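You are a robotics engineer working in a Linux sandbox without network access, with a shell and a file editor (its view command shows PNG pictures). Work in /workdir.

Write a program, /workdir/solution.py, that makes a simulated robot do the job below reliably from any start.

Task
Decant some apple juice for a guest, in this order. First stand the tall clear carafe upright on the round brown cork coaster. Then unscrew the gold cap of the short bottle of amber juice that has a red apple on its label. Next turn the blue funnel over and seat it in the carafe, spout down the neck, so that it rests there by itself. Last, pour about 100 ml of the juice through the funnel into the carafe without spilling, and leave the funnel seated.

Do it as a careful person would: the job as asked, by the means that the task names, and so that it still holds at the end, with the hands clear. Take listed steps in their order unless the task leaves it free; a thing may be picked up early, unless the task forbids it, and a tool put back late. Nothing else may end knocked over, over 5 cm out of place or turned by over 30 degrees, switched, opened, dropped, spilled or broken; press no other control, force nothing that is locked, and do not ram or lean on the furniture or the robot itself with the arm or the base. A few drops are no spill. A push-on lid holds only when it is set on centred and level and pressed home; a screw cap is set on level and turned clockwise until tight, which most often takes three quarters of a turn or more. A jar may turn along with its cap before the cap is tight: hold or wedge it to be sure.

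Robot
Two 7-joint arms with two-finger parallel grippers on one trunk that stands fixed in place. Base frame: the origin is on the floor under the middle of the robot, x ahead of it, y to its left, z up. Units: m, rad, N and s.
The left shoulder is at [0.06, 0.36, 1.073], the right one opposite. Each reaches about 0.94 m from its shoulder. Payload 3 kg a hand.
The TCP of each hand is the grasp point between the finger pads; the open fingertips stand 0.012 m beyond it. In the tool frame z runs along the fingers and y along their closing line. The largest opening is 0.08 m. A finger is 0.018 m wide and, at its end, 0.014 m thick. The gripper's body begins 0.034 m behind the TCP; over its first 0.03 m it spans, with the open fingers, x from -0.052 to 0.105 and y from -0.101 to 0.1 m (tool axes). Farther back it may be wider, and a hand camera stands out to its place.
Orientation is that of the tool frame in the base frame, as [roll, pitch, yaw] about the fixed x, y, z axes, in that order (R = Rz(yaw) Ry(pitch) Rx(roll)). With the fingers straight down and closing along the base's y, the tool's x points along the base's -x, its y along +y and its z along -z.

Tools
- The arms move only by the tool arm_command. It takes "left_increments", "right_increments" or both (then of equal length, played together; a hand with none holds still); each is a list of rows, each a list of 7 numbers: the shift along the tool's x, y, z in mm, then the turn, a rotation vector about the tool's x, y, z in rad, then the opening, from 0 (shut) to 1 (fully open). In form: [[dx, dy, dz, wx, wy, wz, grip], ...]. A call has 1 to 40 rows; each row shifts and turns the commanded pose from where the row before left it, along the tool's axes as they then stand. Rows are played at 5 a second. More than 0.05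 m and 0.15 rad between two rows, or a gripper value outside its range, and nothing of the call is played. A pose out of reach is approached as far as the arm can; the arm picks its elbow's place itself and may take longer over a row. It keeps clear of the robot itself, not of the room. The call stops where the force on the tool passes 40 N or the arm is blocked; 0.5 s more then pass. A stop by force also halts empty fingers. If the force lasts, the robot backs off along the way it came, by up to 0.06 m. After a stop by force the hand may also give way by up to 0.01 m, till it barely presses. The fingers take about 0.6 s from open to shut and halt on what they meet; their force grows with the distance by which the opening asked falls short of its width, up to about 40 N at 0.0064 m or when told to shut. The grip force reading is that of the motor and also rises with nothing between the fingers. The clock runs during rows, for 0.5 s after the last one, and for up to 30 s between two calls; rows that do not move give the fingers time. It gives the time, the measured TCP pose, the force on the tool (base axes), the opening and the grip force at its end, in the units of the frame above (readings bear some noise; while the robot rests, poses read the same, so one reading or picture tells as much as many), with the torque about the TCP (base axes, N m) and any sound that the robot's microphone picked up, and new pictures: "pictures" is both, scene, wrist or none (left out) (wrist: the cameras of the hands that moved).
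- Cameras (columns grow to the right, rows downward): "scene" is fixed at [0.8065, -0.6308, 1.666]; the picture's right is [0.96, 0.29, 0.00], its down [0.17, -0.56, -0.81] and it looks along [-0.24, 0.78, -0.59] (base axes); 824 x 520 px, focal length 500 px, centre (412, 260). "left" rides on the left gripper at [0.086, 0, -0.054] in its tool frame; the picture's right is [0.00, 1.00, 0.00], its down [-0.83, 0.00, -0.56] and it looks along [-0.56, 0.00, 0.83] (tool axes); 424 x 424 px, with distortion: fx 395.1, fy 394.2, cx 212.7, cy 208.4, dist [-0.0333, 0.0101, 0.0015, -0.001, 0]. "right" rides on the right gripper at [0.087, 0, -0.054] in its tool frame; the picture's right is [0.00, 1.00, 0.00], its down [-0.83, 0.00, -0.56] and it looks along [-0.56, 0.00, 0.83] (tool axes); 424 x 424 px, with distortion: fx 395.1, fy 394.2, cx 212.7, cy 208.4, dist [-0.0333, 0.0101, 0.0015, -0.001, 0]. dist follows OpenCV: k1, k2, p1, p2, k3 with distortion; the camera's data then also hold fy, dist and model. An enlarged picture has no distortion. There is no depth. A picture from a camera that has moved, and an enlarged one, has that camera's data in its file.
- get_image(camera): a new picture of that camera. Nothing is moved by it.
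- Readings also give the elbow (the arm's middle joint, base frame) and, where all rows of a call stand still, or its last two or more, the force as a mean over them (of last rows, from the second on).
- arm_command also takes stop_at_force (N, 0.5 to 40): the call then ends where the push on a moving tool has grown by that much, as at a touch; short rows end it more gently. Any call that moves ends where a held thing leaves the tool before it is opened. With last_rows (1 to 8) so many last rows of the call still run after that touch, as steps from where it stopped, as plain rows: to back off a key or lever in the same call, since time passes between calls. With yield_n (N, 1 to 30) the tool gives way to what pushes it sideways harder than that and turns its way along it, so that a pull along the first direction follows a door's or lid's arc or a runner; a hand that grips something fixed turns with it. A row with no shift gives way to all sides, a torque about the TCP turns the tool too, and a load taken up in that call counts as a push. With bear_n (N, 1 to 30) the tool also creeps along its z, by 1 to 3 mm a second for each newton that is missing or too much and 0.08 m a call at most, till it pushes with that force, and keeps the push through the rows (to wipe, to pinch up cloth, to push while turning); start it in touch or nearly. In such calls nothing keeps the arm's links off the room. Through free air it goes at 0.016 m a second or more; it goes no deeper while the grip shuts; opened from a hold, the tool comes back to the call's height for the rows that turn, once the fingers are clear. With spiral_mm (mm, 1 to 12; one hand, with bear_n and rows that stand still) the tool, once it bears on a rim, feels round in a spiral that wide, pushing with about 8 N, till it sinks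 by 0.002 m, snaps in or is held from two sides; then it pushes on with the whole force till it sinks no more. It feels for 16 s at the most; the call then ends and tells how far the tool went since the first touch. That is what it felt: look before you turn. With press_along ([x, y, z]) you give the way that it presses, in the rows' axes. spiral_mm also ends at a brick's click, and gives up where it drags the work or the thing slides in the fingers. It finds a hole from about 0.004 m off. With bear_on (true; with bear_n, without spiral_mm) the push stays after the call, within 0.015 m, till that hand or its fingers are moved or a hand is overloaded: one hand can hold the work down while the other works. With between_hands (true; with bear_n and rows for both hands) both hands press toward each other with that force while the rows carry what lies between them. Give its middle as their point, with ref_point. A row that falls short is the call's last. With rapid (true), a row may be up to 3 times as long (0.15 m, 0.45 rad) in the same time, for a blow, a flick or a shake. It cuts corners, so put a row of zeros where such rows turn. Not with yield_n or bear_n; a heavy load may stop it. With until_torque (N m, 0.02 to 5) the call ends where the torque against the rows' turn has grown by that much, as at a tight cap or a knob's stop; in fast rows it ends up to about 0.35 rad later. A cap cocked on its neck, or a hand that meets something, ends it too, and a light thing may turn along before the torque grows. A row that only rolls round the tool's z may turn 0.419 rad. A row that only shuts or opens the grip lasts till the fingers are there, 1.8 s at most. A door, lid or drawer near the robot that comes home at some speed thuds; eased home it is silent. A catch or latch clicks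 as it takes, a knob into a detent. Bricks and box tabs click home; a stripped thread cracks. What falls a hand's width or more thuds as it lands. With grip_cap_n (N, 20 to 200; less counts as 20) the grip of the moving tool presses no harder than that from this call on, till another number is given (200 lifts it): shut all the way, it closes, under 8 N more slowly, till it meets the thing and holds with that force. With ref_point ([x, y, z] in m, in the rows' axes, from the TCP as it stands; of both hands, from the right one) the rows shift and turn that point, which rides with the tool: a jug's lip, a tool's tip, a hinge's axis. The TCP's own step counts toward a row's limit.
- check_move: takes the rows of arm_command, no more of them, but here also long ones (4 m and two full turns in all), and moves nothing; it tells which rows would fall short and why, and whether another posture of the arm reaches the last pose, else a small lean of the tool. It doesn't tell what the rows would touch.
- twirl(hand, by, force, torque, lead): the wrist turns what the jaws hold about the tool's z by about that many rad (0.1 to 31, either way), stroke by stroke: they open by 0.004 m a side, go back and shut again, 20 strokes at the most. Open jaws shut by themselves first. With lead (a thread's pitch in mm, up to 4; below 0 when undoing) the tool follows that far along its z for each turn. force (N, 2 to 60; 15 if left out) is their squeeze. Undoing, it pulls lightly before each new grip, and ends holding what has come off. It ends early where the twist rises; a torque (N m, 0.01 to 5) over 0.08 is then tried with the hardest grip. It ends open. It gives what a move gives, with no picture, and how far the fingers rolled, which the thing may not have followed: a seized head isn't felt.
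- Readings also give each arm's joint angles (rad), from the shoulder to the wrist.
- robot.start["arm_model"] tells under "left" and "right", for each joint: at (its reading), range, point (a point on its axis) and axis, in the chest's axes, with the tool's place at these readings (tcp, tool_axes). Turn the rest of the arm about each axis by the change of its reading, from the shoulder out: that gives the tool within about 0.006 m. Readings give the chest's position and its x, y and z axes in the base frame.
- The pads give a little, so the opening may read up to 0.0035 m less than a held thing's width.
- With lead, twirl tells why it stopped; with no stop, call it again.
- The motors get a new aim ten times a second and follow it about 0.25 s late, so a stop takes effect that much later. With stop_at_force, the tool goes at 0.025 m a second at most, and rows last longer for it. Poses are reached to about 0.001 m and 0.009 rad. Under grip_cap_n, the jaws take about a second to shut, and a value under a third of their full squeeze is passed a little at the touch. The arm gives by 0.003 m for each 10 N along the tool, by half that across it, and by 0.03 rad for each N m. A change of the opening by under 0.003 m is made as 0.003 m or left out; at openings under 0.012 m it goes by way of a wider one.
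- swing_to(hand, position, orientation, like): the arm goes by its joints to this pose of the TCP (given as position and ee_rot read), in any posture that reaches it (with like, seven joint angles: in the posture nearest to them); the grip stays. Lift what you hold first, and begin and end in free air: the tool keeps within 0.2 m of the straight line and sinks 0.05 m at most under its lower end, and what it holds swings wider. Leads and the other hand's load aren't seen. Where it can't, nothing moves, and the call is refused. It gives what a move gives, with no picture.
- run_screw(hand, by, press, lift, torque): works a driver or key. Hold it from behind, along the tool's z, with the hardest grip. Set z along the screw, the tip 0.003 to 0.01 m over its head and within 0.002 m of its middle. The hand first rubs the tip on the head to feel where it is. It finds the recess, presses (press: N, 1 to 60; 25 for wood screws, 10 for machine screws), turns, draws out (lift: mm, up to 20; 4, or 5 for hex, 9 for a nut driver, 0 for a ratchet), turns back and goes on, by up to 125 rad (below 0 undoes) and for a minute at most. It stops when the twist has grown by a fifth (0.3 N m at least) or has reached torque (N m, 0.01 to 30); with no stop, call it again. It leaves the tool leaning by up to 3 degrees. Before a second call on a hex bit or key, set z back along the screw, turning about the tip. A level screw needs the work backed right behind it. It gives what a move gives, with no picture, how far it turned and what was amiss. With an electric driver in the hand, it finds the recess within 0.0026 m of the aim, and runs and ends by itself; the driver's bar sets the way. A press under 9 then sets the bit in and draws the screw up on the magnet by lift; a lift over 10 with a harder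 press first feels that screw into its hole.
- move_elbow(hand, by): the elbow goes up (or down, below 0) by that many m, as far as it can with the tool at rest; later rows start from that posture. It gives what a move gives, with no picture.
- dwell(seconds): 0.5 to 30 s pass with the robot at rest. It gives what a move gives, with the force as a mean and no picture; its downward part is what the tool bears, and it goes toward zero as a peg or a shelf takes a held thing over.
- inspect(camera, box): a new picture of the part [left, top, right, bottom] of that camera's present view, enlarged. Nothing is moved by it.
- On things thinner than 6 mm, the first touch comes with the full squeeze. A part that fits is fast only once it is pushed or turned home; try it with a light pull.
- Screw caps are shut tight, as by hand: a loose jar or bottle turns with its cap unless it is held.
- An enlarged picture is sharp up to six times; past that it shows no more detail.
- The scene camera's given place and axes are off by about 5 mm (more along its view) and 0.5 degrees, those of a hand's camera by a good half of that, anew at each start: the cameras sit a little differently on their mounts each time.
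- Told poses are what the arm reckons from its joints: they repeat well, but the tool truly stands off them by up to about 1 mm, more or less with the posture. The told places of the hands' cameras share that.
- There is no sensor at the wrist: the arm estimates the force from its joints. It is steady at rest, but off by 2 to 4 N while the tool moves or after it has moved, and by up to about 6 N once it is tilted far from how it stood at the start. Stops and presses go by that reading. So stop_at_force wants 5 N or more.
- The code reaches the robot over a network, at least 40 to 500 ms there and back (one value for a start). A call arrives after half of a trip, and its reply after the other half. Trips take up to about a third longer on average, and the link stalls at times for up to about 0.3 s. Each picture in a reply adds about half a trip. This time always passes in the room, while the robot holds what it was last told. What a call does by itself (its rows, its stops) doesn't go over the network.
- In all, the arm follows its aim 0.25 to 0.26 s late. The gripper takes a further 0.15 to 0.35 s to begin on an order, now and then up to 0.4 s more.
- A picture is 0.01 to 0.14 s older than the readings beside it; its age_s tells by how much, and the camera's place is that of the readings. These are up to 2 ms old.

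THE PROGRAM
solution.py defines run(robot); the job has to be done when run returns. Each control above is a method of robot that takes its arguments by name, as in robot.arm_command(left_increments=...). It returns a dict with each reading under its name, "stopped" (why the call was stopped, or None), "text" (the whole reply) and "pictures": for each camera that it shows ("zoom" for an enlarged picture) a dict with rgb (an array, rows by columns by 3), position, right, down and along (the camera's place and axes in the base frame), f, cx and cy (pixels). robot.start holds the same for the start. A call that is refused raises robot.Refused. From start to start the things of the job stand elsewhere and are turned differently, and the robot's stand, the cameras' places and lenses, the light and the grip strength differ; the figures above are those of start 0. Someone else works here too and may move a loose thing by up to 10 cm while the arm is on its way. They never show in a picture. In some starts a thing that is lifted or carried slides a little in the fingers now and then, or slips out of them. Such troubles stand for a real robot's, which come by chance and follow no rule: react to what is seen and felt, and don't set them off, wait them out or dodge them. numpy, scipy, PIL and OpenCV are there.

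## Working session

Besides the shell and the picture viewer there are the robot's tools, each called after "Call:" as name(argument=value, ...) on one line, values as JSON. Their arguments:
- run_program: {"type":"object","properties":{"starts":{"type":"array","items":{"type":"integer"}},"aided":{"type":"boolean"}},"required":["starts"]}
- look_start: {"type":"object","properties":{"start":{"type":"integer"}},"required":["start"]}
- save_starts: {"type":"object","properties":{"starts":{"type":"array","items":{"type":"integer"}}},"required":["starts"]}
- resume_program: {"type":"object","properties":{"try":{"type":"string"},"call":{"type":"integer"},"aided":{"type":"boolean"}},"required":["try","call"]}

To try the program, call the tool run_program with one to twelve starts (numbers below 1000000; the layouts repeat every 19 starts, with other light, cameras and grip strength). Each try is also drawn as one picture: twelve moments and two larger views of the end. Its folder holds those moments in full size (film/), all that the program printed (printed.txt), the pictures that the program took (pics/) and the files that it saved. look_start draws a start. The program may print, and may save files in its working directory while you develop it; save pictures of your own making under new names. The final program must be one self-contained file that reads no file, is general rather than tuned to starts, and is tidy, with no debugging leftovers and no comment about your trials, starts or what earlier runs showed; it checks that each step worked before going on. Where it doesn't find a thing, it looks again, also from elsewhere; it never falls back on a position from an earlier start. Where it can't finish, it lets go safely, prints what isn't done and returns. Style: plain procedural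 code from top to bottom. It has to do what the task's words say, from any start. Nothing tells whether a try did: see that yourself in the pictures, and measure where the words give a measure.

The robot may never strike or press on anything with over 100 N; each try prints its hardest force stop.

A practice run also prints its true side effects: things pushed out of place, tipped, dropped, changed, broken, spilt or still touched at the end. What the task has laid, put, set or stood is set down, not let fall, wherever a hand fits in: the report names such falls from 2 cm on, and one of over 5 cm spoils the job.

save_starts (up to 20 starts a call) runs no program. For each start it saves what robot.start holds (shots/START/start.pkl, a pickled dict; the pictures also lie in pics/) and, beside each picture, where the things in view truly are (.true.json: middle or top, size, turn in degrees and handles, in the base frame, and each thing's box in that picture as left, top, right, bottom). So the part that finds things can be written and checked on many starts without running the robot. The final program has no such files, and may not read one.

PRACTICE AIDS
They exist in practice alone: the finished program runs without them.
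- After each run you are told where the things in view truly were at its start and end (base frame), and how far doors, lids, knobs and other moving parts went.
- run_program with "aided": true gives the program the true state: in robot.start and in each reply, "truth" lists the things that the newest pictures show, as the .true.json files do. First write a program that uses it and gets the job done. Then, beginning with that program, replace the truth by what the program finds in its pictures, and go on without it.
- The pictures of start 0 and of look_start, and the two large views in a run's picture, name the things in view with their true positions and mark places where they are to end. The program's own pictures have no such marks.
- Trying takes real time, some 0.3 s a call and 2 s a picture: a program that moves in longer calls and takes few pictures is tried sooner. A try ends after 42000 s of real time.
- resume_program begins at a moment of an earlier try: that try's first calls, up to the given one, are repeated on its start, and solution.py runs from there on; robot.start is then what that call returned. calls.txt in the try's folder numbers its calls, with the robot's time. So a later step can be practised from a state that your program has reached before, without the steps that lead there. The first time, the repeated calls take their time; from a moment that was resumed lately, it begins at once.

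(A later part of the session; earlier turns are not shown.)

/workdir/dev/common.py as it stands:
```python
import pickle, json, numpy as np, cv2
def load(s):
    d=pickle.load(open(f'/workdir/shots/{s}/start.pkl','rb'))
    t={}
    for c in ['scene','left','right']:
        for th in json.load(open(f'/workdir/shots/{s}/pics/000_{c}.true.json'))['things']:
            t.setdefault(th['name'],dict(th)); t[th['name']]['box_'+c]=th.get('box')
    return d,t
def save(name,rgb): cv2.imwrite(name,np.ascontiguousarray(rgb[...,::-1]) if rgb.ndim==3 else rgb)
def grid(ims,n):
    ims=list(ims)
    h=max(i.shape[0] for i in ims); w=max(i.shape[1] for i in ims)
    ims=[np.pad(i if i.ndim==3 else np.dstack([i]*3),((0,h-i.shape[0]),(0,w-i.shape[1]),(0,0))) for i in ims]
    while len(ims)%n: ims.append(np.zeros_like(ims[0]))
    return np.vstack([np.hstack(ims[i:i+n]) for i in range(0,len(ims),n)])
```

```bash
cd /workdir/dev; cat src/c_see.py
```

```text
# ---------------------------------------------------------------- seeing

def prepare(picture, hand):
    """A hand camera's picture as the maps that things are looked for in, with the camera's pose."""
    focal = np.array([picture['f'], picture.get('fy', picture['f'])])
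    centre = np.array([picture['cx'], picture['cy']])
    lens = np.array([[focal[0], 0, centre[0]], [0, focal[1], centre[1]], [0, 0, 1]])
    rgb = cv2.undistort(picture['rgb'], lens, np.array(picture.get('dist', np.zeros(5))))
    red, green, blue = np.log(cv2.GaussianBlur(rgb.astype(np.float32), (0, 0), .7) + 12).transpose(2, 0, 1)
    light = (red + green + blue) / 3
    white = light >= np.percentile(light, 70)
    warm = red - blue - np.median((red - blue)[white])
    ruddy = red - green - np.median((red - green)[white])
    return {'place': picture['position'] + tcp(hand)[:3, :3] @ eye_shift[hand], 'focal': focal, 'centre': centre,
            'axes': np.column_stack([picture['right'], picture['down'], picture['along']]),
            'dark': -light, 'warm': warm, 'blue': np.maximum(-warm, 0), 'amber': np.minimum(warm, 3 * ruddy)}


def project(view, points):
    local = (points - view['place']) @ view['axes']
    return local[..., :2] / np.maximum(local[..., 2:], 1e-3) * view['focal'] + view['centre']


def sample(view, channel, pixels):
    """A map's values at these pixels; NaN outside the picture."""
    return map_coordinates(view[channel], [pixels[..., 1], pixels[..., 0]], order=1, cval=np.nan)


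def outline(view, feet, axis, low, high):
    """The closed outline, as the camera sees it, of the cone between two (height, radius) rings."""
    (z0, r0), (z1, r1) = low, high
    sight = view['place'] - feet
    height = np.sum(sight * axis, 1, keepdims=True)
    front = sight - height * axis
    limb = np.arccos(np.clip((r0 + (r1 - r0) * (height - z0) / (z1 - z0)) / np.linalg.norm(front, axis=1)[:, None], -1, 1))
    arc, flank = np.linspace(0, 1, 21), np.linspace(0, 1, 9)[1:]
    angle = np.hstack([-limb + arc * 2 * (limb - np.pi * (height < z0)), limb + 0 * flank,
                       limb - arc[1:] * 2 * (limb - np.pi * (height > z1)), -limb + 0 * flank])[..., None]
    share = np.concatenate([0 * arc, flank, 1 + 0 * arc[1:], 1 - flank])[:, None]
    front = unit(front)
    radial = np.cos(angle) * front[:, None] + np.sin(angle) * np.cross(axis, front)[:, None]
    return feet[:, None] + (z0 + share * (z1 - z0)) * np.reshape(axis, (-1, 1, 3)) + (r0 + share * (r1 - r0)) * radial


def across(view, channel, curves, reach):
    """A map's values just inside, on and just outside each piece of closed curves, and the pieces' shares."""
    pixels = project(view, curves)
    middle, piece = (pixels[:, 1:] + pixels[:, :-1]) / 2, np.diff(pixels, axis=1)
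    normal = piece[..., ::-1] * [1, -1]
    span = np.maximum(2, reach * view['focal'][0] / np.linalg.norm(curves[:, :1] - view['place'], axis=2, keepdims=True))
    out = unit(normal) * np.sign(np.sum(normal * middle, (1, 2), keepdims=True)) * span
    length = np.linalg.norm(piece, axis=2)
    return [sample(view, channel, middle + k * out) for k in (-1, 0, 1)] + [length / (length.sum(1, keepdims=True) + 1e-9)]


def edge_match(view, channel, contrast, feet, axis, low, high, reach):
    """How much of a cone's outline shows as an edge of about that contrast, from 0 to 1."""
    inside, _, outside, share = across(view, channel, outline(view, feet, axis, low, high), reach)
    return np.nansum(share * np.tanh(np.maximum(inside - outside, 0) / contrast), 1)


def funnel_match(view, mouths, axis, reach):
    bowl = edge_match(view, 'blue', .5, mouths, axis, (.002, .0585), (.075, .007), reach)
    return .75 * bowl + .25 * edge_match(view, 'blue', .5, mouths, axis, (.075, .0075), (.126, .005), reach)


def fallen_match(view, feet, reach):
    """How well the picture shows the funnel lying with its mouth over each place, and the yaw of its spout."""
    yaws, scores = np.radians(np.arange(0, 360, 4)), np.zeros((len(feet), 90))
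    mouths = feet + LYING_MOUTH * UP
    for i in np.flatnonzero(sample(view, 'blue', project(view, mouths)) > .45):
        axes = np.cos(LYING_DIP) * heading(yaws) - np.sin(LYING_DIP) * UP
        scores[i] = funnel_match(view, np.tile(mouths[i], (len(yaws), 1)), axes, reach)
    return scores.max(1), yaws[scores.argmax(1)]


def ring_match(view, channel, contrast, centres, radius, reach):
    """How much of a level ring shows as a line of about that contrast, from 0 to 1."""
    rings = centres[:, None] + radius * heading(np.linspace(0, 2 * np.pi, 49))
    inside, line, outside, share = across(view, channel, rings, reach)
    return np.nansum(share * np.tanh(np.maximum(line - np.maximum(inside, outside), 0) / contrast), 1)


def neck_match(view, lips):
    """The open bottle's lip shows as a dark line, above the gold collar that the cap leaves behind."""
    return np.sqrt(ring_match(view, 'dark', .15, lips, .0112, .003)
                   * ring_match(view, 'warm', .15, lips - .0215 * UP, .0125, .003))


def match(view, name, feet, reach):
    """How well the picture shows the thing standing at each of these places, from 0 to 1."""
    if name == 'coaster':
        return edge_match(view, 'amber', .35, feet, UP, *PROFILE[name], reach)
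    if name == 'funnel':
        return funnel_match(view, feet, UP, reach)
    if name == 'fallen funnel':
        return fallen_match(view, feet, reach)[0]
    if name == 'turned funnel':
        return edge_match(view, 'blue', .5, feet, UP, (.05, .007), (.123, .0585), max(reach, .004))
    if name == 'carafe':   # of the clear glass, the rim shows as a dark line and the foot as a grey disc
        foot = edge_match(view, 'dark', .1, feet, UP, (0, .046), (.008, .046), .008)
        return ring_match(view, 'dark', .12, feet + .249 * UP, .036, .003) * (.7 + .3 * foot)
    if known['cap off']:
        top = neck_match(view, feet + .193 * UP)
    else:
        top = edge_match(view, 'warm', .5, feet, UP, (.1705, .015), (.1955, .015), reach)
    juice = edge_match(view, 'amber', .2, feet, UP, (.003, .029), (.075, .029), .008)
    return top * np.minimum(1, .3 + 3 * juice)


def locate(view, name, near, height):
    """The place where the picture shows the thing best, and how well."""
    step = .003 if name in ('carafe', 'bottle') else .006
    if near is None:
        feet = lattice(known['edge'] + np.arange(0, .42, step), np.arange(-.45, .65, step), [height])
    else:
        feet = near * [1, 1, 0] + lattice(*[np.arange(-.024, .025, step / 2)] * 2, [height])
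    score = match(view, name, feet, step)
    for step in (.0015, .0004):
        feet = feet[score.argmax()] + lattice(*[np.arange(-4, 5) * step] * 2, [0])
        score = match(view, name, feet, 1.5 * step)
    return feet[score.argmax()], score.max()


def fit_funnel(view, mouth, axis, spread=.012):
    """The funnel's pose in the picture near this guess: middle of the mouth, axis toward the spout, match."""
    for scale in spread * .7 ** np.arange(9):
        mouths = mouth + chance.normal(0, scale, (900, 3))
        axes = unit(axis + chance.normal(0, 12 * scale, (900, 3)))
        score = funnel_match(view, mouths, axes, scale / 2)
        best = np.argsort(score)[-12:]
        mouth, axis = mouths[best].mean(0), unit(axes[best].mean(0))
    return mouth, axis, score.max()


def tab_direction(view, mouth, axis):
    """The way that the tab on the funnel's rim points."""
    ways = unit(np.cross(axis, heading(np.radians(np.arange(0, 360, 3)))))
    blue = np.nan_to_num(sample(view, 'blue', project(view, mouth + np.array([.066, .07, .074])[:, None, None] * ways)))
    return unit((np.minimum(blue, .6).mean(0) ** 4) @ ways)


def juice_level(views, foot):
    """The height of the juice in the standing bottle, going by the surface's far edge; the label may hide the near one."""
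    levels = np.arange(.012, .145, .0005)
    radii = np.interp(levels, *np.transpose(BOTTLE_INSIDE))[:, None, None]
    score = 0
    for view in views:
        away = np.arctan2(*(foot - view['place'])[1::-1])
        rings = foot + levels[:, None, None] * UP + radii * heading(away + np.linspace(-np.pi, np.pi, 73))
        for reach in (.001, .003):
            inside, _, outside, _ = across(view, 'dark', rings, reach)
            score = score + np.nansum(np.tanh((inside - outside)[:, 24:48] / .4), 1)
    return levels[score.argmax()]


def counter_edge(view):
    """Where the counter top begins, along x."""
    depths = np.arange(.38, .7, .004)
    points = lattice(depths, view['place'][1] + np.linspace(-.15, .15, 21), [COUNTER])
    dark = np.median(sample(view, 'dark', project(view, points)).reshape(len(depths), -1), 1)
    return depths[np.nanargmax(dark[:-6] - dark[6:]) + 5]


def free_spots(radius, leaving=None):
    """Places (cost, foot) on the front of the counter where a thing of that radius can stand."""
    spots = lattice(known['edge'] + np.array([.06, .11, .16]), np.arange(-.4, .61, .05), [COUNTER])
    patches = spots[:, None] + lattice(*[np.linspace(-radius, radius, 9)] * 2, [0])
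    clutter = np.ones(len(spots))
    for view in known['views']:
        dark = sample(view, 'dark', project(view, patches))
        clutter = np.minimum(clutter, 1 - np.mean(dark < np.percentile(view['dark'], 30) + .35, 1))
    return [(3 * amount, spot) for amount, spot in zip(clutter, spots)
            if all(apart(spot, foot) > radius + PROFILE[name][0][1] + .03 for name, foot in things.items()
                   if name != leaving)]


def calibrate(picture, hand):
    """How far the camera sits from its told place, going by where the edges of the open finger pads show."""
    view, tool = prepare(picture, hand), tcp(hand)
    edges = np.array([(8, 49, 1, 0), (8, 46, 1, 0), (7.9, 43, 1, 0), (7.8, 41, 1, 0), (6, 39.3, 0, -1),
                      (-.5, 39.3, 0, -1), (-2.6, 39.3, 0, -1), (-5.8, 39.8, 0, -1), (-9.6, 40.9, 0, -1)])
    edges = np.vstack([edges, edges * [1, -1, 1, -1]])   # x and y in mm, and the way out of the pad
    shift = np.zeros(3)
    for step, count in ((.0008, 14), (.0002, 6)):
        shifts = shift + lattice(*[np.arange(-count, count + 1) * step] * 3)
        sides = [np.column_stack([edges[:, :2] / 1000 + k * (step + .0003) * edges[:, 2:], np.full(len(edges), .011)])
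                 - shifts[:, None] for k in (-1, 1)]
        pad, beyond = [sample(view, 'dark', project(view, side @ tool[:3, :3].T + tool[:3, 3])) for side in sides]
        shift = shifts[np.nansum(np.exp(-beyond / 2) - np.exp(-pad / 2), 1).argmax()]
    return shift
```

```bash
cd /workdir/dev; cat src/d_move.py; cat src/z_debug.py
```

```text
# ---------------------------------------------------------------- moving

def rows_for(hand, frames):
    steps = [np.linalg.inv(a) @ b for a, b in zip([tcp(hand)] + frames, frames)]
    return [[*(1000 * step[:3, 3]).tolist(), *turn_of(step[:3, :3]).tolist(), opening[hand] / .08] for step in steps]


def play(robot, hand, frames, **options):
    """Play one row for each pose. Tells whether a touch that was asked for ended them; other stops are setbacks."""
    rows = rows_for(hand, frames)
    for first in range(0, len(rows), 40):
        state.update(robot.arm_command(**{hand + '_increments': rows[first:first + 40]}, **options))
        if state['stopped'] and 'as much as was asked' in state['stopped']:
            return True
        if state['stopped']:
            raise Setback(state['stopped'])
    return False


def move(robot, hand, goals, step=.03, arc=.12, **options):
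    """Go straight from pose to pose and check the arrival. Tells whether a touch that was asked for came first."""
    frames = [tcp(hand)]
    for goal in goals:
        distance, angle = difference(frames[-1], goal)
        count = 1 + int(max(distance / step, angle / arc))
        frames += [blend(frames[-1], goal, k / count) for k in range(1, count + 1)]
    if trail[hand]:
        trail[hand] += goals
    touched = play(robot, hand, frames[1:], **options)
    distance, angle = difference(tcp(hand), frames[-1])
    if not touched and (distance > .01 or angle > .08):
        raise Setback(f'the {hand} arm fell short of where it was sent')
    return touched


def jaws(robot, hand, width, **options):
    opening[hand] = width
    if width:
        trail[hand] = []
    play(robot, hand, [tcp(hand)] * 3, **options)


def grip(robot, hand, name, width, force):
    jaws(robot, hand, 0, grip_cap_n=force)
    if abs(state[hand + '_grip_width'] - width) > .005:
        raise Setback(f'the {hand} hand did not get hold of the {name}')
    trail[hand] = [tcp(hand)]


def set_out(robot, hand, purpose, options, legs, alone=False):
    """Pick the best of the options (cost, route) that the arm can follow, go to its beginning and give the route."""
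    if options:
        costs, routes = zip(*options)
        scores, leads = rate(hand, routes, legs, alone)
        worth = np.where(scores > .1, scores - costs + chance.uniform(0, .02, len(routes)), -np.inf)
        for _ in range(min(12, np.isfinite(worth).sum())):
            best = worth.argmax()
            route = routes[best]
            reply = robot.check_move(**{hand + '_increments': rows_for(hand, leads[best] + route[1:])})
            if 'every row is in reach' in reply['text']:
                move(robot, hand, leads[best], step=.04, arc=.14)
                return route
            worth -= .3 * np.mean(np.abs(np.array(routes) - route).max((2, 3)) < .01, 1)
            worth[best] = -np.inf
    raise NoWay(f'the {hand} arm finds no clear way to {purpose}')


def set_down(robot, hand, goal, width=.08, leeway=.035):
    """Lower what the hand holds until it bears on its support, feeling for that from so high up, and open."""
    if tcp(hand)[2, 3] > goal[2, 3] + leeway:
        move(robot, hand, [raised(goal, leeway)], step=.02)
    move(robot, hand, [raised(goal, -.008)], step=.0025, stop_at_force=10)
    play(robot, hand, [raised(tcp(hand), -.001)])
    jaws(robot, hand, width)


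def put_back(robot, hand, **options):
    """Bring what the hand holds back the way it came and set it down."""
    first, *passed = trail[hand]
    if not passed:
        return jaws(robot, hand, .08)
    last = np.argmin([np.dot(difference(tcp(hand), frame), [1, .1]) for frame in passed])
    move(robot, hand, [above(frame, first[2, 3] + LIFT) for frame in passed[last::-1]], step=.02)
    set_down(robot, hand, first, **options)


def withdraw(robot, hand):
    """Draw the open hand back from what it is at and take it up."""
    now = tcp(hand)
    homeward = unit((SHOULDER[hand] - now[:3, 3]) * [1, 1, 0])
    options = []
    for back in (0, .045, .075, .11):
        clear = backed(now, back)
        for near, dip in lattice((0, .08, .16), (0, .4)):
            end = pose(turn(dip * np.cross(UP, now[:3, 2])) @ now[:3, :3], clear[:3, 3] + near * homeward)
            options.append((4 * abs(back - .075) + near + dip / 5, [now, clear, aloft(hand, end)]))
    route = set_out(robot, hand, 'draw back', options, [({}, EMPTY), (besides(), EMPTY)])
    move(robot, hand, route[1:2], step=.015)
    move(robot, hand, route[2:])


def let_go(robot, hand):
    """After a setback: put down whatever the hand still holds, open it and take it up."""
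    def holding():
        return not opening[hand] and state[hand + '_grip_width'] > .0015

    def feel_down():
        centres, radii = spheres(hand, joints(hand)[None])
        depth = (centres[0, :, 2] - radii).min() - COUNTER
        move(robot, hand, [raised(tcp(hand), -depth)], step=.004, stop_at_force=8)

    for action in (lambda: holding() and state.update(robot.dwell(seconds=.8)),
                   lambda: holding() and trail[hand] and put_back(robot, hand, leeway=1),
                   lambda: holding() and feel_down(),
                   lambda: jaws(robot, hand, .08),
                   lambda: tcp(hand)[2, 3] < HOVER - .02 and withdraw(robot, hand),
                   lambda: tcp(hand)[2, 3] < HOVER - .02 and move(robot, hand, way_out(hand, tcp(hand)), step=.015)):
        try:
            action()
        except (Setback, robot.Refused) as why:
            print('While letting go:', why)


def look(robot, hand):
    return prepare(robot.get_image(camera=hand)['pictures'][hand], hand)


def look_out(robot, hand, y, yaw):
    """Take the hand to where its camera overlooks the counter round y, with the arm in its plain posture."""
    goal = above(gaze(np.array([known['edge'] + .17, y, COUNTER + .16]), yaw, .75, .6))
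    if tcp(hand)[2, 3] < HOVER - .02:
        withdraw(robot, hand)
    if np.dot(difference(tcp(hand), goal), [1, .1]) > .02:
        try:
            state.update(robot.swing_to(hand=hand, position=goal[:3, 3].tolist(), like=[0, -.4, 0, 1.6, 0, 2, 0],
                                        orientation=Rotation.from_matrix(goal[:3, :3]).as_euler('xyz').tolist()))
        except robot.Refused:
            set_out(robot, hand, 'look over the counter', [(0, [goal])], [])


def park(robot, hand):
    look_out(robot, *next(lookout for lookout in LOOKOUTS if lookout[0] == hand))


def watch(robot, hand, target, obstacles, yaw, pitch, nearest=.3):
    """Bring the free hand's camera close to the target, looking about along that yaw and pitch."""
    places = [(.3 * abs(turned) + .5 * abs(dipped) + distance, gaze(target, yaw + turned, pitch + dipped, distance))
              for turned in YAWS[2:-2] for dipped in (-.4, -.2, 0, .2) for distance in nearest + np.array([0, .06, .12])]
    options = [(cost, [aloft(hand, place), place]) for cost, place in places]
    move(robot, hand, set_out(robot, hand, 'get a view', options, [(obstacles, EMPTY)])[1:])


# ================= debugging only
import pickle, time
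np.set_printoptions(precision=3, suppress=True, linewidth=200)
NAMES = {'carafe': 'carafe', 'coaster': 'coaster', 'bottle': 'apple juice bottle', 'funnel': 'funnel', 'turned funnel': 'funnel', 'fallen funnel': 'funnel'}
REC = []; TR = {}
_run, _notice, _choose, _tip, _see, _level, _pour, _grip, _set_down, _locate, _play, _tab = run, notice, set_out, tip_bottle, fit_funnel, juice_level, pour_juice, grip, set_down, locate, play, tab_direction
import builtins
LOG = open('log.txt', 'w'); SETB = [0]; MAXSET = 4
class Abort(BaseException): pass
def print(*a):
    builtins.print(*a, file=LOG, flush=True)
    if a and a[0] in ('Setback:', 'Not done:', 'While letting go:'): builtins.print(T(), *[str(x)[:110] for x in a])
    if a and a[0] == 'Setback:':
        SETB[0] += 1
        if SETB[0] >= MAXSET: raise Abort
def T(): return '%6.1f' % state['time_s']
def look(robot, hand):
    r = robot.get_image(camera=hand); v = prepare(r['pictures'][hand], hand)
    tr = {x['name']: x for x in r.get('truth', [])}
    for k, x in tr.items():
        if k in TR and np.linalg.norm(np.subtract(x['centre'], TR[k]['centre'])) > .004: print(T(), '   truth', k, TR[k]['centre'], '->', x['centre'], 'tilt', x['tilt'])
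    TR.update(tr); v['id'] = len(REC)
    REC.append(dict(pic=r['pictures'][hand], hand=hand, state={k: x for k, x in state.items() if k not in ('pictures', 'text')}, shift=eye_shift[hand], truth=dict(TR), cap_off=known['cap off'], things=dict(things), asked=[]))
    return v
SC = []
def locate(view, name, *a):
    r = _locate(view, name, *a); SC.append(r[1]); return r
def notice(views, name, *a, **k):
    SC.clear(); ok = _notice(views, name, *a, **k); t = TR.get(NAMES[name])
    for v in views: REC[v['id']]['asked'].append(name)
    err = (things[name][:2] - t['centre'][:2]) * 1000 if ok and t else None
    print(T(), 'notice', name, [v['id'] for v in views], np.round(SC, 2), things[name] if ok else 'NOT SEEN', '' if err is None else 'err %s' % err.round(1))
    if HELP > 1 and name == 'bottle' and t and (not ok or np.abs(err).max() > 8):
        things[name] = np.array([*t['centre'][:2], COUNTER]); print('      HELPED'); return True
    return ok
def set_out(robot, hand, purpose, options, *a, **k):
    route = _choose(robot, hand, purpose, options, *a, **k)
    print(T(), 'plan', hand, purpose, [(*f[:3, 3].round(2).tolist(), int(np.degrees(np.arctan2(f[1, 2], f[0, 2])))) for f in (route[min(3, len(route) - 1)], route[-1])], joints(hand).round(1))
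    return route
def fit_funnel(view, mouth, axis, *a):
    m, x, s = _see(view, mouth, axis, *a); REC[view['id']]['asked'].append(('fit', mouth, axis)); t = TR.get('funnel', {})
    print(T(), 'fit funnel', view['id'], 'shift', ((m - mouth) * 1000).round(1), 'axis', x, 'score %.2f' % s, 'centre', m + .0625 * x, 'true', t.get('centre'), t.get('tilt'))
    return m, x, s
def tab_direction(*a):
    r = _tab(*a); print(T(), 'tab', r); return r
def juice_level(views, foot):
    r = _level(views, foot); print(T(), 'level', [v['id'] for v in views], '%.4f' % r, [round(float(_level([v], foot)), 4) for v in views], '%.0f ml' % juice_volume(r))
    for v in views: REC[v['id']]['asked'].append(('level', foot))
    return r
def grip(robot, hand, name, *a, **k):
    try: _grip(robot, hand, name, *a, **k)
    finally: print(T(), 'grip', hand, name, state[hand + '_grip_width'], state[hand + '_ft_force'])
def play(robot, hand, frames, **k):
    try: return _play(robot, hand, frames, **k)
    finally:
        extra = [l for l in state['text'].split('\n') if l.startswith('heard') or 'out of reach' in l]
        if frames and (extra or state['stopped']) or 'stop_at_force' in k: print(T(), '  >>', hand, (state['stopped'] or '')[:70], extra, 'to go', ((frames[-1] - tcp(hand))[:3, 3] * 1000).round(1), 'at', tcp(hand)[:3, 3], 'F', state[hand + '_ft_force'], 'w', state[hand + '_grip_width'])
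def tip_bottle(robot, hand, tool_at, volume, goal):
    if POUR: return _tip(robot, hand, tool_at, volume, goal)
    move(robot, hand, [tool_at(tilt) for tilt in (0, .5, .96)], step=.02, arc=.1); look(robot, OTHER[hand])
_lip = lip_in_hand
def lip_in_hand(view, hand):
    REC[view['id']]['asked'].append('lip'); t = TR.get('apple juice bottle')
    if t: print(T(), 'true lip', (np.linalg.inv(tcp(hand)) @ [*(np.array(t['centre']) + .0965 * UP), 1])[:3], t['tilt'])
    try: r = _lip(view, hand)
    except Setback:
        print(T(), 'LIP NOT SEEN')
        if not HELP: raise
        r = LIP
    print(T(), 'lip', view['id'], r); return r
def pour_juice(robot):
    _pour(robot); print(T(), 'to pour', known['to pour'])
    if not POUR: known['to pour'] = 0
def run(robot):
    t0 = time.time(); twirl = robot.twirl
    def twirl2(**k):
        r = twirl(**k); print(T(), 'twirl', r['stopped'], r[k['hand'] + '_grip_width'], r['right_ft_force'], r['left_ft_force']); return r
    robot.twirl = twirl2; check = robot.check_move
    def check2(**k):
        r = check(**k)
        if 'every row is in' not in r['text']: print(T(), 'CHECK', r['text'][:250].replace('\n', ' / '))
        return r
    robot.check_move = check2
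    try: _run(robot)
    except Abort: pass
    finally:
        pickle.dump(REC, open('rec.pkl', 'wb')); print(T(), 'end; real %.0f s' % (time.time() - t0), 'edge %.3f' % known['edge'], eye_shift)
```

```bash
cd /workdir/dev; sed -n 1,290p src/e_steps.py
```

```text
# ---------------------------------------------------------------- finding, taking and carrying things

def notice(views, name):
    """Bring a thing's place up to date from the pictures; tells how well they show it, 0 if they don't."""
    height = COUNTER + (.006 + SEAT - .125) * (name == 'turned funnel')
    found = [(*locate(view, name, None, height), view) for view in views]
    for view in views if name in things else []:
        foot, score = locate(view, name, things[name], height)
        found.append((foot, 1.3 * score, view))   # where it is expected, less of it needs to show
    foot, score, view = max(found, key=lambda result: result[1])
    if score < ENOUGH[name]:
        return 0
    if name == 'carafe' and 'coaster' in things and apart(foot, things['coaster']) < .04:
        foot, _ = locate(view, name, foot, COUNTER + .006)
    things[name] = foot
    return score


def take_stock(views):
    """Bring all places up to date; gives the names of the things that the pictures don't show."""
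    funnels = ['funnel', 'turned funnel', 'fallen funnel']
    seen = {name: notice(views, name) for name in ['coaster', 'bottle'] + funnels}
    *others, funnel = sorted(funnels, key=seen.get)
    for name in others:
        things.pop(name, None)
    if seen[funnel] and funnel == 'turned funnel':
        things['carafe'] = things[funnel] - (SEAT - .125) * UP
        return ['bottle'] * (not seen['bottle'])
    seen['carafe'], seen['funnel'] = notice(views, 'carafe'), seen[funnel]
    return [name for name in ('carafe', 'coaster', 'bottle', 'funnel') if not seen[name]]


def survey(robot):
    """Find all things afresh, from more and more places until none is missing. Ends with both arms parked."""
    for hand in sorted(OTHER, key=lambda hand: -abs(tcp(hand)[1, 3] - SHOULDER[hand][1])):
        park(robot, hand)
    views = known['views'] = [look(robot, hand) for hand in OTHER]
    missing = take_stock(views)
    for lookout in LOOKOUTS[2:]:
        if missing:
            look_out(robot, *lookout)
            views.append(look(robot, lookout[0]))
            park(robot, lookout[0])
            missing = take_stock(views)
    if missing:
        raise Setback('not found: ' + ', '.join(missing))


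def either(hand):
    """That hand, or the other one if the last attempt found no way."""
    return OTHER[hand] if known['balked'] % 2 else hand


def take(robot, hand, name, options, legs):
    """Grip a thing from the side, by the best of the options (cost, poses from the grasp on), aiming by sight.

    Gives the poses after the grasp and the pictures taken on the way in."""
    planned, views, opening[hand] = things[name], [], .08
    route = set_out(robot, hand, 'take the ' + name, [(cost, way_in(hand, way[0]) + way[1:]) for cost, way in options],
                    [(besides(), EMPTY)] + [(besides(name), EMPTY)] * 2 + legs)
    for stop in route[1:3]:
        move(robot, hand, [shifted(stop, things[name] - planned)])
        views.append(look(robot, hand))
        if not notice(views[-1:], name) or apart(things[name], planned) > .02:
            raise Setback(f'the {name} is no longer where it was seen')
    grasp = shifted(route[3], things[name] - planned)
    move(robot, hand, [backed(grasp, .05), grasp], step=.015)
    grip(robot, hand, name, *GRIP[name][1:])
    return route[4:], views


def transfers(hand, name, grasp, foot):
    """Options (cost, poses from the grasp on) to carry a thing to a place, set it down and go."""
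    for yaw in np.arctan2(grasp[1, 2], grasp[0, 2]) + np.radians([-60, -40, -20, 0, 20, 40, 60]):
        end = side_grasp(name, foot, yaw)
        for cost, way in carries(grasp, end):
            yield cost + .05 * abs(yaw), [grasp] + way + [end] + way_out(hand, end)


def transfer_legs(name):
    return [(besides(name), load_of(name))] * 5 + [(besides(name), EMPTY)] * 2


def fetch(robot, hand, name, places):
    """Grip a thing so that it can be carried to one of the places (cost, foot); gives that place."""
    options = [(price + cost + .05 * abs(yaw), way) for price, foot in places for yaw in YAWS
               for cost, way in transfers(hand, name, side_grasp(name, things[name], yaw), foot)]
    way, _ = take(robot, hand, name, options, transfer_legs(name))
    return min((foot for _, foot in places), key=lambda foot: apart(foot, way[4][:3, 3]))


def carry(robot, hand, name, foot):
    """Carry the held thing to just over a place; gives the pose that sets it down there."""
    start = tcp(hand)
    start[2, 3] = trail[hand][0][2, 3]
    options = [(cost, [tcp(hand)] + way[1:]) for cost, way in transfers(hand, name, start, foot)]
    route = set_out(robot, hand, 'carry the ' + name, options, transfer_legs(name))
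    move(robot, hand, route[1:5], step=.015, arc=.08)
    return route[5]


# ---------------------------------------------------------------- the carafe

def stand_carafe(robot):
    """One hand looks at the coaster from close by and brings the carafe; the other watches whether it has moved."""
    hand = either('right')
    notice([look(robot, OTHER[hand])], 'coaster')
    from_afar = things['coaster']
    watch(robot, hand, from_afar, besides(), .5 * INWARD[hand], 1.2)
    if not notice([look(robot, hand)], 'coaster'):
        raise Setback('the coaster is no longer where it was seen')
    target = things['coaster']
    bias = (target - from_afar) * (apart(target, from_afar) < .015)
    park(robot, hand)
    fetch(robot, hand, 'carafe', [(0, target + .006 * UP)])
    for _ in range(4):
        end = carry(robot, hand, 'carafe', target + .006 * UP)
        if not notice([look(robot, OTHER[hand])], 'coaster') or apart(things['coaster'] + bias, target) < .012:
            break
        target = things['coaster'] + bias
    set_down(robot, hand, end)
    things['carafe'] = target + .006 * UP
    withdraw(robot, hand)


# ---------------------------------------------------------------- the cap

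def cap_grasps(hand, foot):
    """Ways down onto the cap of a bottle that stands there."""
    grasps = [aim(foot + .191 * UP, yaw, np.pi / 2) for yaw in np.radians(np.arange(0, 360, 45))]
    homeward = .07 * unit((SHOULDER[hand] - foot) * [1, 1, 0])
    return [[aloft(hand, shifted(grasp, homeward)), raised(grasp, .06), grasp] for grasp in grasps]


def cap_legs():
    """On the cap the hand needs room to spin."""
    sweep = np.array([(*(.09 * heading(angle))[:2], -.058, .024) for angle in np.radians(np.arange(0, 360, 20))])
    return [(besides(), EMPTY), (besides('bottle'), sweep)]


def cap_places():
    """Places (cost, foot, hand) where that hand can turn the cap while the other holds the bottle, the best first."""
    here, places = things.pop('bottle'), []
    spots = [(0, here)] + [(cost + .15 + apart(spot, here), spot) for cost, spot in free_spots(.04)
                           if -.22 < spot[1] < .42]
    for hand, holder in OTHER.items():
        turning, _ = rate(hand, [way for _, foot in spots for way in cap_grasps(hand, foot)], cap_legs(), alone=True)
        holding, _ = rate(holder, [way_in(holder, side_grasp('bottle', foot, yaw)) for _, foot in spots for yaw in YAWS[2:-2]],
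                          [(besides(), EMPTY)] * 3, alone=True)
        ease = np.minimum(turning.reshape(len(spots), -1).max(1), holding.reshape(len(spots), -1).max(1))
        places += [(cost - min(score, .8), foot, hand) for (cost, foot), score in zip(spots, ease) if score > .3]
    things['bottle'] = here
    return sorted(places, key=lambda place: place[0])


def shift_bottle(robot, places):
    """Stand the bottle at one of the places (cost, foot)."""
    hand = either('left')
    spot = fetch(robot, hand, 'bottle', places)
    set_down(robot, hand, carry(robot, hand, 'bottle', spot))
    things['bottle'] = spot
    withdraw(robot, hand)


def unscrew_cap(robot, hand):
    planned = things['bottle']
    route = set_out(robot, hand, 'reach the cap', [(0, way) for way in cap_grasps(hand, planned)], cap_legs(), alone=True)
    opening[hand] = .056
    move(robot, hand, route[1:2])
    if not notice([look(robot, hand)], 'bottle') or apart(things['bottle'], planned) > .015:
        raise Setback('the cap is not where the other hand holds the bottle')
    grasp = shifted(route[2], things['bottle'] - planned)
    move(robot, hand, [raised(grasp, .03), grasp], step=.012)
    wrist = joints(hand)[6]
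    for _ in range(3):
        state.update(robot.twirl(hand=hand, by=-6.3, force=40, lead=-3))
        if 'come off' in (state['stopped'] or ''):
            break
    else:
        raise Setback('the cap does not come off')
    opening[hand], known['cap off'] = 0, True
    if move(robot, hand, [raised(tcp(hand), .025)], step=.005, stop_at_force=12):
        known['cap off'] = False
        raise Setback('the cap still hangs on the bottle')
    tools, _, directions = chain(hand, joints(hand)[None])
    unwind = np.clip(wrist - joints(hand)[6], -.6, .6) * np.sign(directions[0, 6] @ tools[0, :3, 2])
    move(robot, hand, [raised(tcp(hand), .02) @ pose(turn(unwind * UP), 0)])


def lay_cap_down(robot, hand):
    now, options = tcp(hand), []
    yaw = np.arctan2(now[1, 0], now[0, 0])
    spots = [(cost + sum(max(0, .18 - apart(spot, foot)) for foot in things.values())
              + .3 * apart(spot, now[:3, 3]) - spot[0], spot) for cost, spot in free_spots(.025)
             if apart(spot, SHOULDER[hand]) < .7]
    for cost, spot in spots:
        for turned, height in lattice((-1, 0, 1), (now[2, 3], COUNTER + .33)):
            end = aim(spot + (.015 + LIFT) * UP, yaw + turned, np.pi / 2)
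            options.append((cost + .03 * abs(turned) + height, [now, above(now, height), above(end, height), end]))
    route = set_out(robot, hand, 'lay the cap down', options, [(besides('bottle'), EMPTY)] + [(besides(), EMPTY)] * 2)
    move(robot, hand, route[1:])
    set_down(robot, hand, raised(route[-1], -LIFT), .056)
    things['cap'] = np.array([*route[-1][:2, 3], COUNTER])
    withdraw(robot, hand)


def uncap_bottle(robot):
    """One hand holds the bottle on the counter and the other turns; first the bottle is brought where both reach it."""
    places = cap_places()[known['balked'] // 2:]
    if not places or places[0][1] is not things['bottle']:
        return shift_bottle(robot, [(cost, foot) for cost, foot, _ in places[:6] if foot is not things['bottle']])
    hand = places[0][2]
    take(robot, OTHER[hand], 'bottle', [(0, [side_grasp('bottle', things['bottle'], yaw)]) for yaw in YAWS], [])
    unscrew_cap(robot, hand)
    try:
        lay_cap_down(robot, hand)
    except NoWay:
        move(robot, hand, [aloft(hand, shifted(tcp(hand), [-.05, -.25 * INWARD[hand], 0]))])
    jaws(robot, OTHER[hand], .08)
    withdraw(robot, OTHER[hand])
    if not opening[hand]:   # the holding arm was in the way
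        park(robot, OTHER[hand])
        lay_cap_down(robot, hand)


# ---------------------------------------------------------------- the funnel

def rim_grasp(mouth, yaw, roll):
    """A pinch on the near wall of a funnel whose mouth is up, with the fingers along the wall."""
    return aim(mouth - .0478 * heading(yaw) - .018 * UP, yaw, np.radians(55), roll)


def rim_grasps(mouth, axis=-UP, tab=np.zeros(3)):
    """Ways to pinch the upturned funnel's wall away from its tab."""
    lean = turn(np.cross(-UP, axis))
    grasps = [pose(lean, mouth - lean @ mouth) @ rim_grasp(mouth, yaw, roll)
              for yaw in np.radians(np.arange(-135, 61, 15)) for roll in (-np.pi / 2, np.pi / 2)
              if -heading(yaw) @ tab < .8]
    return [[aloft('left', backed(grasp, .07)), backed(grasp, .07), grasp] for grasp in grasps]


def turn_funnel(robot):
    """Take the funnel by its spout with the right hand and turn it mouth up where the left one reaches it."""
    foot = things['funnel']
    mouths = lattice(known['edge'] + np.array([.02, .1, .18]), np.arange(-.2, .21, .08), COUNTER + np.array([.3, .38, .5]))
    scores, _ = rate('left', [way for mouth in mouths for way in rim_grasps(mouth)],
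                     [(besides('funnel'), EMPTY)] * 2, alone=True)
    ease = np.mean(scores.reshape(len(mouths), -1) > .7, 1)
    options = []
    for mouth, share in zip(mouths[ease > .25], ease[ease > .25]):
        price = mouth[2] - mouth[0] + .5 * apart(mouth, foot) - min(share, .5)
        for yaw in YAWS[3:]:
            grasp = side_grasp('funnel', foot, yaw)
            for shown in YAWS[9:-1]:
                for roll in (-np.pi, np.pi):
                    turning = [backed(aim(mouth - .095 * UP, shown, 0, part * roll), .003) for part in (0, .5, 1)]
                    options.append((price + .05 * abs(yaw), [grasp, above(grasp, mouth[2] - .095)] + turning
                                    + way_out('right', backed(turning[-1], .03))))
    rest = besides('funnel')
    way, _ = take(robot, 'right', 'funnel', options, [(rest, load_of('funnel'))] * 4 + [(rest, EMPTY)] * 2)
    mouth = way[3][:3, 3] + .003 * way[3][:3, 2] + .095 * UP
    watch(robot, 'left', mouth, {**rest, 'turned funnel': mouth - .125 * UP}, -.9, .75)
    move(robot, 'right', way[:4], step=.025, arc=.14)
    return mouth


def seat_options(start, in_hand, yaws=YAWS):
    """Options (cost, poses) to bring the pinched funnel over the carafe and into it.

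    in_hand is the funnel's frame (at its mouth, z up) in the tool frame."""
    seat, upright = things['carafe'] + SEAT * UP, start @ in_hand
    upright = turn(np.cross(upright[:3, 2], UP)) @ upright[:3, :3]
    for yaw in yaws:
        seated = pose(turn(yaw * UP) @ upright, seat) @ np.linalg.inv(in_hand)
        for lean in (0, .25, .5):
            axes = turn(lean * unit(np.cross(seated[:3, 2], UP))) @ turn(yaw * UP) @ upright
            over = pose(axes, things['carafe'] + .275 * UP + .125 * axes[:, 2]) @ np.linalg.inv(in_hand)
            height = max(start[2, 3], over[2, 3])
            level = pose(turn(-yaw * UP) @ over[:3, :3], [*start[:2, 3], height])
            yield .02 * abs(yaw) + .5 * lean, [start, level, above(over, height), over, seated, backed(seated, .05)]


def see_funnel(view, mouth, axis):
    mouth, axis, score = fit_funnel(view, mouth, axis)
    if score < .3:
        raise Setback('the funnel is not where it should be in the hand')
    return mouth, axis
```

```bash
cd /workdir/dev; sed -n 290,510p src/e_steps.py; cat rec.py ed.py mkres.py; ls /workdir/runs | tail -15; du -sh /workdir/runs
```

```text
def funnel_in_hand(mouth, axis):
    return np.linalg.inv(tcp('left')) @ pose(turn(np.cross(-UP, axis)), mouth)


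def hand_funnel_over(robot, mouth):
    """Pinch the funnel's wall with the left hand and free its spout; gives its frame in the left tool frame."""
    things.pop('funnel')
    view, options = look(robot, 'left'), []
    mouth, axis = see_funnel(view, mouth, -UP)
    ways = rim_grasps(mouth, axis, tab_direction(view, mouth, axis))
    for way, score in zip(ways, rate('left', ways, [(besides(), EMPTY)] * 2)[0]):
        if score > .2:
            in_hand = np.linalg.inv(way[-1]) @ pose(turn(np.cross(-UP, axis)), mouth)
            options += [(cost - score, way + onward[1:]) for cost, onward in seat_options(way[-1], in_hand, YAWS[::2])]
    route = set_out(robot, 'left', 'take over the funnel', options,
                    [(besides(), EMPTY)] * 5 + [(besides('carafe'), EMPTY)] * 2, alone=True)
    opening['left'] = .036
    move(robot, 'left', route[1:2])
    move(robot, 'left', route[2:3], step=.012)
    grip(robot, 'left', 'funnel', .006, 20)
    trail['left'] = []
    jaws(robot, 'right', .06)
    things['turned funnel'] = mouth - .125 * UP
    withdraw(robot, 'right')
    return funnel_in_hand(mouth, axis)


def insert_funnel(robot, in_hand):
    """Lower the funnel into the carafe while the right hand's camera watches both, and let go."""
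    park(robot, 'right')
    things.pop('turned funnel')
    legs = [(besides(), EMPTY)] * 3 + [(besides('carafe'), EMPTY)] * 2
    for attempt in range(4):
        route = set_out(robot, 'left', 'seat the funnel', list(seat_options(tcp('left'), in_hand)), legs)
        if attempt and difference(tcp('left'), route[3])[0] < .02:
            break
        move(robot, 'left', route[1:4], step=.02, arc=.1)
        obstacles = {**besides(), 'turned funnel': things['carafe'] + .275 * UP}
        watch(robot, 'right', things['carafe'] + .3 * UP, obstacles, 1.2, .7)
        view, funnel = look(robot, 'right'), tcp('left') @ in_hand
        in_hand = funnel_in_hand(*see_funnel(view, funnel[:3, 3], -funnel[:3, 2]))
        if not notice([view], 'carafe'):
            raise Setback('the carafe is not under the funnel')
    move(robot, 'left', [route[3], blend(route[3], route[4], .85)], step=.012, arc=.06)
    move(robot, 'left', route[4:5], step=.003, stop_at_force=6)
    jaws(robot, 'left', .03)
    things['turned funnel'] = things['carafe'] + (SEAT - .125) * UP
    withdraw(robot, 'left')


def spout_grasp(view):
    """The grasp from above on the spout of the fallen funnel that the picture shows."""
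    if not notice([view], 'fallen funnel'):
        raise Setback('the fallen funnel is no longer where it was seen')
    foot = things['fallen funnel']
    tool = aim(foot + LYING_MOUTH * UP, fallen_match(view, foot[None], .001)[1][0], np.pi / 2 + LYING_DIP)
    return backed(shifted(tool, GRIP['funnel'][0] * tool[:3, 0]), .003)


def right_funnel(robot):
    """Pick the fallen funnel up by its spout and stand it on its mouth again."""
    foot = things['fallen funnel']
    hand = either('left' if foot[1] > 0 else 'right')
    watch(robot, hand, foot, besides(), np.arctan2(*(foot - SHOULDER[hand])[1::-1]), 1.1)
    grasp, rest, options = spout_grasp(look(robot, hand)), besides('fallen funnel'), []
    lying = np.arctan2(*grasp[1::-1, 0])
    spots = [(cost + apart(spot, foot) + 2 * max(0, spot[1]) + 2 * max(0, .2 - apart(spot, things['carafe'])) - spot[0], spot)
             for cost, spot in free_spots(.06, 'fallen funnel')]
    for cost, spot in sorted(spots, key=lambda place: place[0])[:8]:
        for yaw, lap, height in lattice(YAWS[::2], (0, 2 * np.pi), (.14, .4)):
            end, over = side_grasp('funnel', spot, yaw), above(grasp, COUNTER + height)
            swung = [aim(over[:3, 3] + share * (spot + height * UP - over[:3, 3]), lying + share * (yaw + lap - lying), np.pi / 2)
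                     for share in (.33, .67, 1)]
            options.append((cost + height, [aloft(hand, backed(grasp, .1)), backed(grasp, .1), grasp, over, *swung,
                                            raised(end, .045), end] + way_out(hand, end)))
    route = set_out(robot, hand, 'pick the funnel up', options,
                    [(besides(), EMPTY), (rest, EMPTY)] + [(rest, load_of('funnel'))] * 6 + [(rest, EMPTY)] * 2)
    opening[hand] = .05
    move(robot, hand, route[1:2])
    move(robot, hand, route[2:3], step=.005, stop_at_force=10)
    grip(robot, hand, 'funnel', *GRIP['funnel'][1:])
    things.pop('fallen funnel')
    move(robot, hand, route[3:8], step=.025, arc=.14)
    set_down(robot, hand, route[8])
    withdraw(robot, hand)


def seat_funnel(robot):
    if 'fallen funnel' in things:
        return right_funnel(robot)
    insert_funnel(robot, hand_funnel_over(robot, turn_funnel(robot)))


# ---------------------------------------------------------------- the juice

def juice_volume(level, tilt=0.0, offset=0.0):
    """The ml in the bottle at this tilt if the surface passes through a point at that height and off the axis."""
    heights = np.arange(BOTTLE_INSIDE[0][0], BOTTLE_INSIDE[-1][0], .0002)
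    radii = np.interp(heights, *np.transpose(BOTTLE_INSIDE))
    dry = np.clip((offset - (level - heights) / np.tan(max(tilt, 1e-6))) / radii, -1, 1)
    return 200 * np.sum(radii ** 2 * (np.arccos(dry) - dry * np.sqrt(1 - dry ** 2)))


def brim_tilt(volume):
    """The tilt at which so many ml just reach the bottle's lip."""
    tilts = np.radians(np.arange(105, 40, -.25))
    return np.interp(volume, [juice_volume(BOTTLE_INSIDE[-1][0], tilt, BOTTLE_INSIDE[-1][1]) for tilt in tilts], tilts)


def tipped(mouth, yaw, side, tilt, lip=LIP):
    """The tool's pose that tips the bottle so far to that side, with its lip coming over the funnel's mouth."""
    tool = aim(np.zeros(3), yaw, 0, side * tilt)
    short = np.interp(tilt, [0, .5, .96], [.19, .11, .015])
    over = mouth + (.034 + .06 * np.cos(tilt)) * UP - short * side * heading(yaw - np.pi / 2)
    return shifted(tool, over - tool[:3, :3] @ lip)


def pour_options(mouth):
    """Options (cost, poses from the grasp on) to lift the bottle to the funnel and tip it."""
    for yaw in YAWS:
        grasp = side_grasp('bottle', things['bottle'], yaw)
        for pouring, side in lattice(YAWS[np.abs(YAWS - yaw) < 1.4], (-1, 1)):
            tipping = [tipped(mouth, pouring, side, tilt) for tilt in (0, .5, .96, 1.3, 1.62)]
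            lifted = above(grasp, tipping[0][2, 3])
            for near in (0, .08, .16):
                halfway = shifted(blend(lifted, tipping[0], .5), [-near, 0, 0])
                cost = .05 * (abs(yaw) + abs(pouring)) + near + .5 * difference(lifted, tipping[0])[0]
                yield cost, [grasp, lifted, halfway] + tipping


def lip_in_hand(view, hand):
    """Where the held bottle's lip is in the tool frame, going by its gold collar; the bottle may have slid."""
    if abs(state[hand + '_grip_width'] - GRIP['bottle'][1]) > .003:
        raise Setback('the bottle has slid too far in the hand')
    tool, lips = tcp(hand), LIP + lattice(np.arange(-.04, .01, .0007), [0], np.arange(-.02, .02, .0007))
    score = edge_match(view, 'warm', .2, lips @ tool[:3, :3].T + tool[:3, 3], UP, (-.024, .0165), (-.019, .0165), .002)
    return lips[score.argmax()] if score.max() > .45 else LIP


def tip_bottle(robot, hand, tool_at, volume, goal):
    """Tip the bottle over the funnel for long enough that it runs down from volume to goal, and right it."""
    move(robot, hand, [tool_at(tilt) for tilt in (0, .5, .96)], step=.02, arc=.1)
    brim, full = brim_tilt(volume), brim_tilt(goal - 36)
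    tilts = [*np.linspace(.96, brim, 7)[1:], *np.linspace(brim, full, 7)[1:], *[full] * 22, *np.linspace(full, .96, 7)[1:]]
    play(robot, hand, [tool_at(tilt) for tilt in tilts])


def juice_left(robot, hand):
    """Draw the open hand back from the bottle and read the ml in it."""
    grasp, views = side_grasp('bottle', things['bottle'], np.arctan2(*tcp(hand)[1::-1, 2])), []
    move(robot, hand, [backed(tcp(hand), .07)], step=.012)
    for height in (.055, .1):
        move(robot, hand, [raised(backed(grasp, .07), height)], step=.015)
        views.append(look(robot, hand))
    notice(views[:1], 'bottle')
    move(robot, hand, way_in(hand, grasp)[:1])
    return juice_volume(juice_level(views, things['bottle']))


def pour_juice(robot):
    """One hand pours; the other one's camera watches the funnel and the bottle's lip."""
    hand = either('left' if things['bottle'][1] > things['carafe'][1] - .1 else 'right')
    watcher = OTHER[hand]
    watch(robot, watcher, things['turned funnel'] + .2 * UP, besides(), 1.05 * INWARD[watcher], .6, .42)
    if not notice([look(robot, watcher)], 'turned funnel'):
        raise Setback('the funnel is no longer where it was seen')
    mouth = things['turned funnel'] + .125 * UP
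    legs = [(besides('bottle'), load_of('bottle'))] * 3 + [(besides('bottle', 'turned funnel'), EMPTY)] * 4
    way, views = take(robot, hand, 'bottle', list(pour_options(mouth)), legs)
    volume = juice_volume(juice_level(views, things['bottle']))
    goal = known.setdefault('to remain', volume - PORTION)
    move(robot, hand, way[:3], step=.02)
    view = look(robot, watcher)
    if not notice([view], 'turned funnel') or apart(things['turned funnel'], mouth) > .01:
        raise Setback('the funnel is no longer where it was seen')
    yaw, side, lip = np.arctan2(*way[2][1::-1, 2]), np.sign(way[4][:3, 0] @ way[2][:3, 1]), lip_in_hand(view, hand)
    tip_bottle(robot, hand, lambda tilt: tipped(mouth, yaw, side, tilt, lip), volume, goal)
    put_back(robot, hand)
    known['to pour'] = juice_left(robot, hand) - goal


# ---------------------------------------------------------------- the job

def left_to_do():
    """The steps that are still open, in their order."""
    standing = 'turned funnel' in things or {'carafe', 'coaster'} <= set(things) and apart(
        things['carafe'], things['coaster']) < (.02 if known['cap off'] else .013)
    steps = [(standing, stand_carafe, 'stand the carafe on the coaster'),
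             (known['cap off'], uncap_bottle, 'unscrew the cap'),
             ('turned funnel' in things, seat_funnel, 'seat the funnel in the carafe'),
             (known.get('to pour', PORTION) < 12, pour_juice, 'pour the juice')]
    return [(action, words) for done, action, words in steps if not done]


def run(robot):
    state.update(robot.start)
    pictures = {hand: robot.get_image(camera=hand)['pictures'][hand] for hand in OTHER}
    for hand, picture in pictures.items():
        eye_shift[hand] = calibrate(picture, hand)
    known['edge'] = np.mean([counter_edge(prepare(picture, hand)) for hand, picture in pictures.items()])
    for _ in range(20):
        try:
            survey(robot)
            if not left_to_do():
                return
            left_to_do()[0][0](robot)
            known['balked'] = 0
        except (Setback, robot.Refused) as why:
            print('Setback:', why)
            known['balked'] += isinstance(why, NoWay)
            for hand in sorted(OTHER, key=lambda hand: -tcp(hand)[2, 3]):
                let_go(robot, hand)
    print('Not done:', '; '.join(words for _, words in left_to_do()))
import glob,pickle,sys
from common import *
exec(''.join(open(f).read() for f in sorted(glob.glob('/workdir/dev/src/[a-e]_*.py'))))
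np.set_printoptions(precision=3,suppress=True,linewidth=200)
NAMES = {'carafe': 'carafe', 'coaster': 'coaster', 'bottle': 'apple juice bottle', 'funnel': 'funnel', 'turned funnel': 'funnel', 'fallen funnel': 'funnel'}
def recs(n): return pickle.load(open(glob.glob(f'/workdir/runs/{int(n):03d}_*/rec.pkl')[0],'rb'))
def setup(r):
    state.update(r['state']); eye_shift[r['hand']]=r['shift']; known['cap off']=r['cap_off']; things.clear(); things.update(r['things'])
    v=prepare(r['pic'],r['hand']); p=r['pic']
    v['rgb']=cv2.undistort(p['rgb'],np.array([[p['f'],0,p['cx']],[0,p['fy'],p['cy']],[0,0,1]]),p['dist'])
    return v
def tfoot(r,name):
    t=r['truth'][NAMES[name]]; p=np.array([*t['centre'][:2],t['foot_top_z'][0]])
    if name=='funnel': p-=.01*heading(np.radians(t['yaw']))
    return p
def draw(v,curves,k=2,img=None):
    big=cv2.resize(v['rgb'] if img is None else img,None,fx=k,fy=k,interpolation=cv2.INTER_CUBIC)
    for c in curves:
        for u in project(v,np.reshape(c,(-1,3))):
            if np.abs(u).max()<1e4: cv2.circle(big,tuple(np.int32((u+.5)*k)),1,(255,0,255),-1)
    return big
def ring(foot,z,r,n=49): return foot+z*UP+r*heading(np.linspace(0,2*np.pi,n))
def recs(n,s='*'): return pickle.load(open(glob.glob(f'/workdir/runs/{int(n):03d}_start{s}/rec.pkl')[0],'rb'))
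def sub(f,*pairs):
    p='/workdir/dev/src/'+f if not f.startswith('/') else f
    s=open(p).read()
    for a,b in zip(pairs[::2],pairs[1::2]):
        assert s.count(a)==1,(s.count(a),a)
        s=s.replace(a,b)
    open(p,'w').write(s)
def redef(f,name,new):
    import re
    p='/workdir/dev/src/'+f; s=open(p).read()
    m=re.search(r'^def '+name+r'\(.*?(?=\n\n\n|\Z)',s,re.S|re.M); assert m,name
    t=s[:m.start()]+new.strip('\n')+s[m.end():] if new else s[:m.start()]+s[m.end():].lstrip('\n')
    open(p,'w').write(t.rstrip('\n')+'\n')
# usage: mkres.py RUN START BODY -> res.py
from rec import *
R=recs(sys.argv[1],sys.argv[2]); s=R[0]['state']
import json,re
conv=lambda o: repr(json.loads(json.dumps(o,default=lambda a:np.asarray(a).tolist())))
edge=re.findall(r'edge ([\d.]+)',open(glob.glob(f'/workdir/runs/{int(sys.argv[1]):03d}_start{sys.argv[2]}/log.txt')[0]).read())[-1]
open('res.py','w').write(f"""
def _run(robot):
    state['arm_model'] = {conv(s['arm_model'])}
    state.update(robot.start); known['edge'] = {edge}
    eye_shift.update({{k: np.array(v) for k, v in {conv({r['hand']:r['shift'] for r in R[:2]})}.items()}})
    {sys.argv[3]}
""")
020_start0
021_start0
022_start4
023_start0
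023_start1
023_start10
023_start12
023_start13
023_start16
023_start17
023_start18
023_start3
023_start4
023_start5
023_start6
1.2G	/workdir/runs
```

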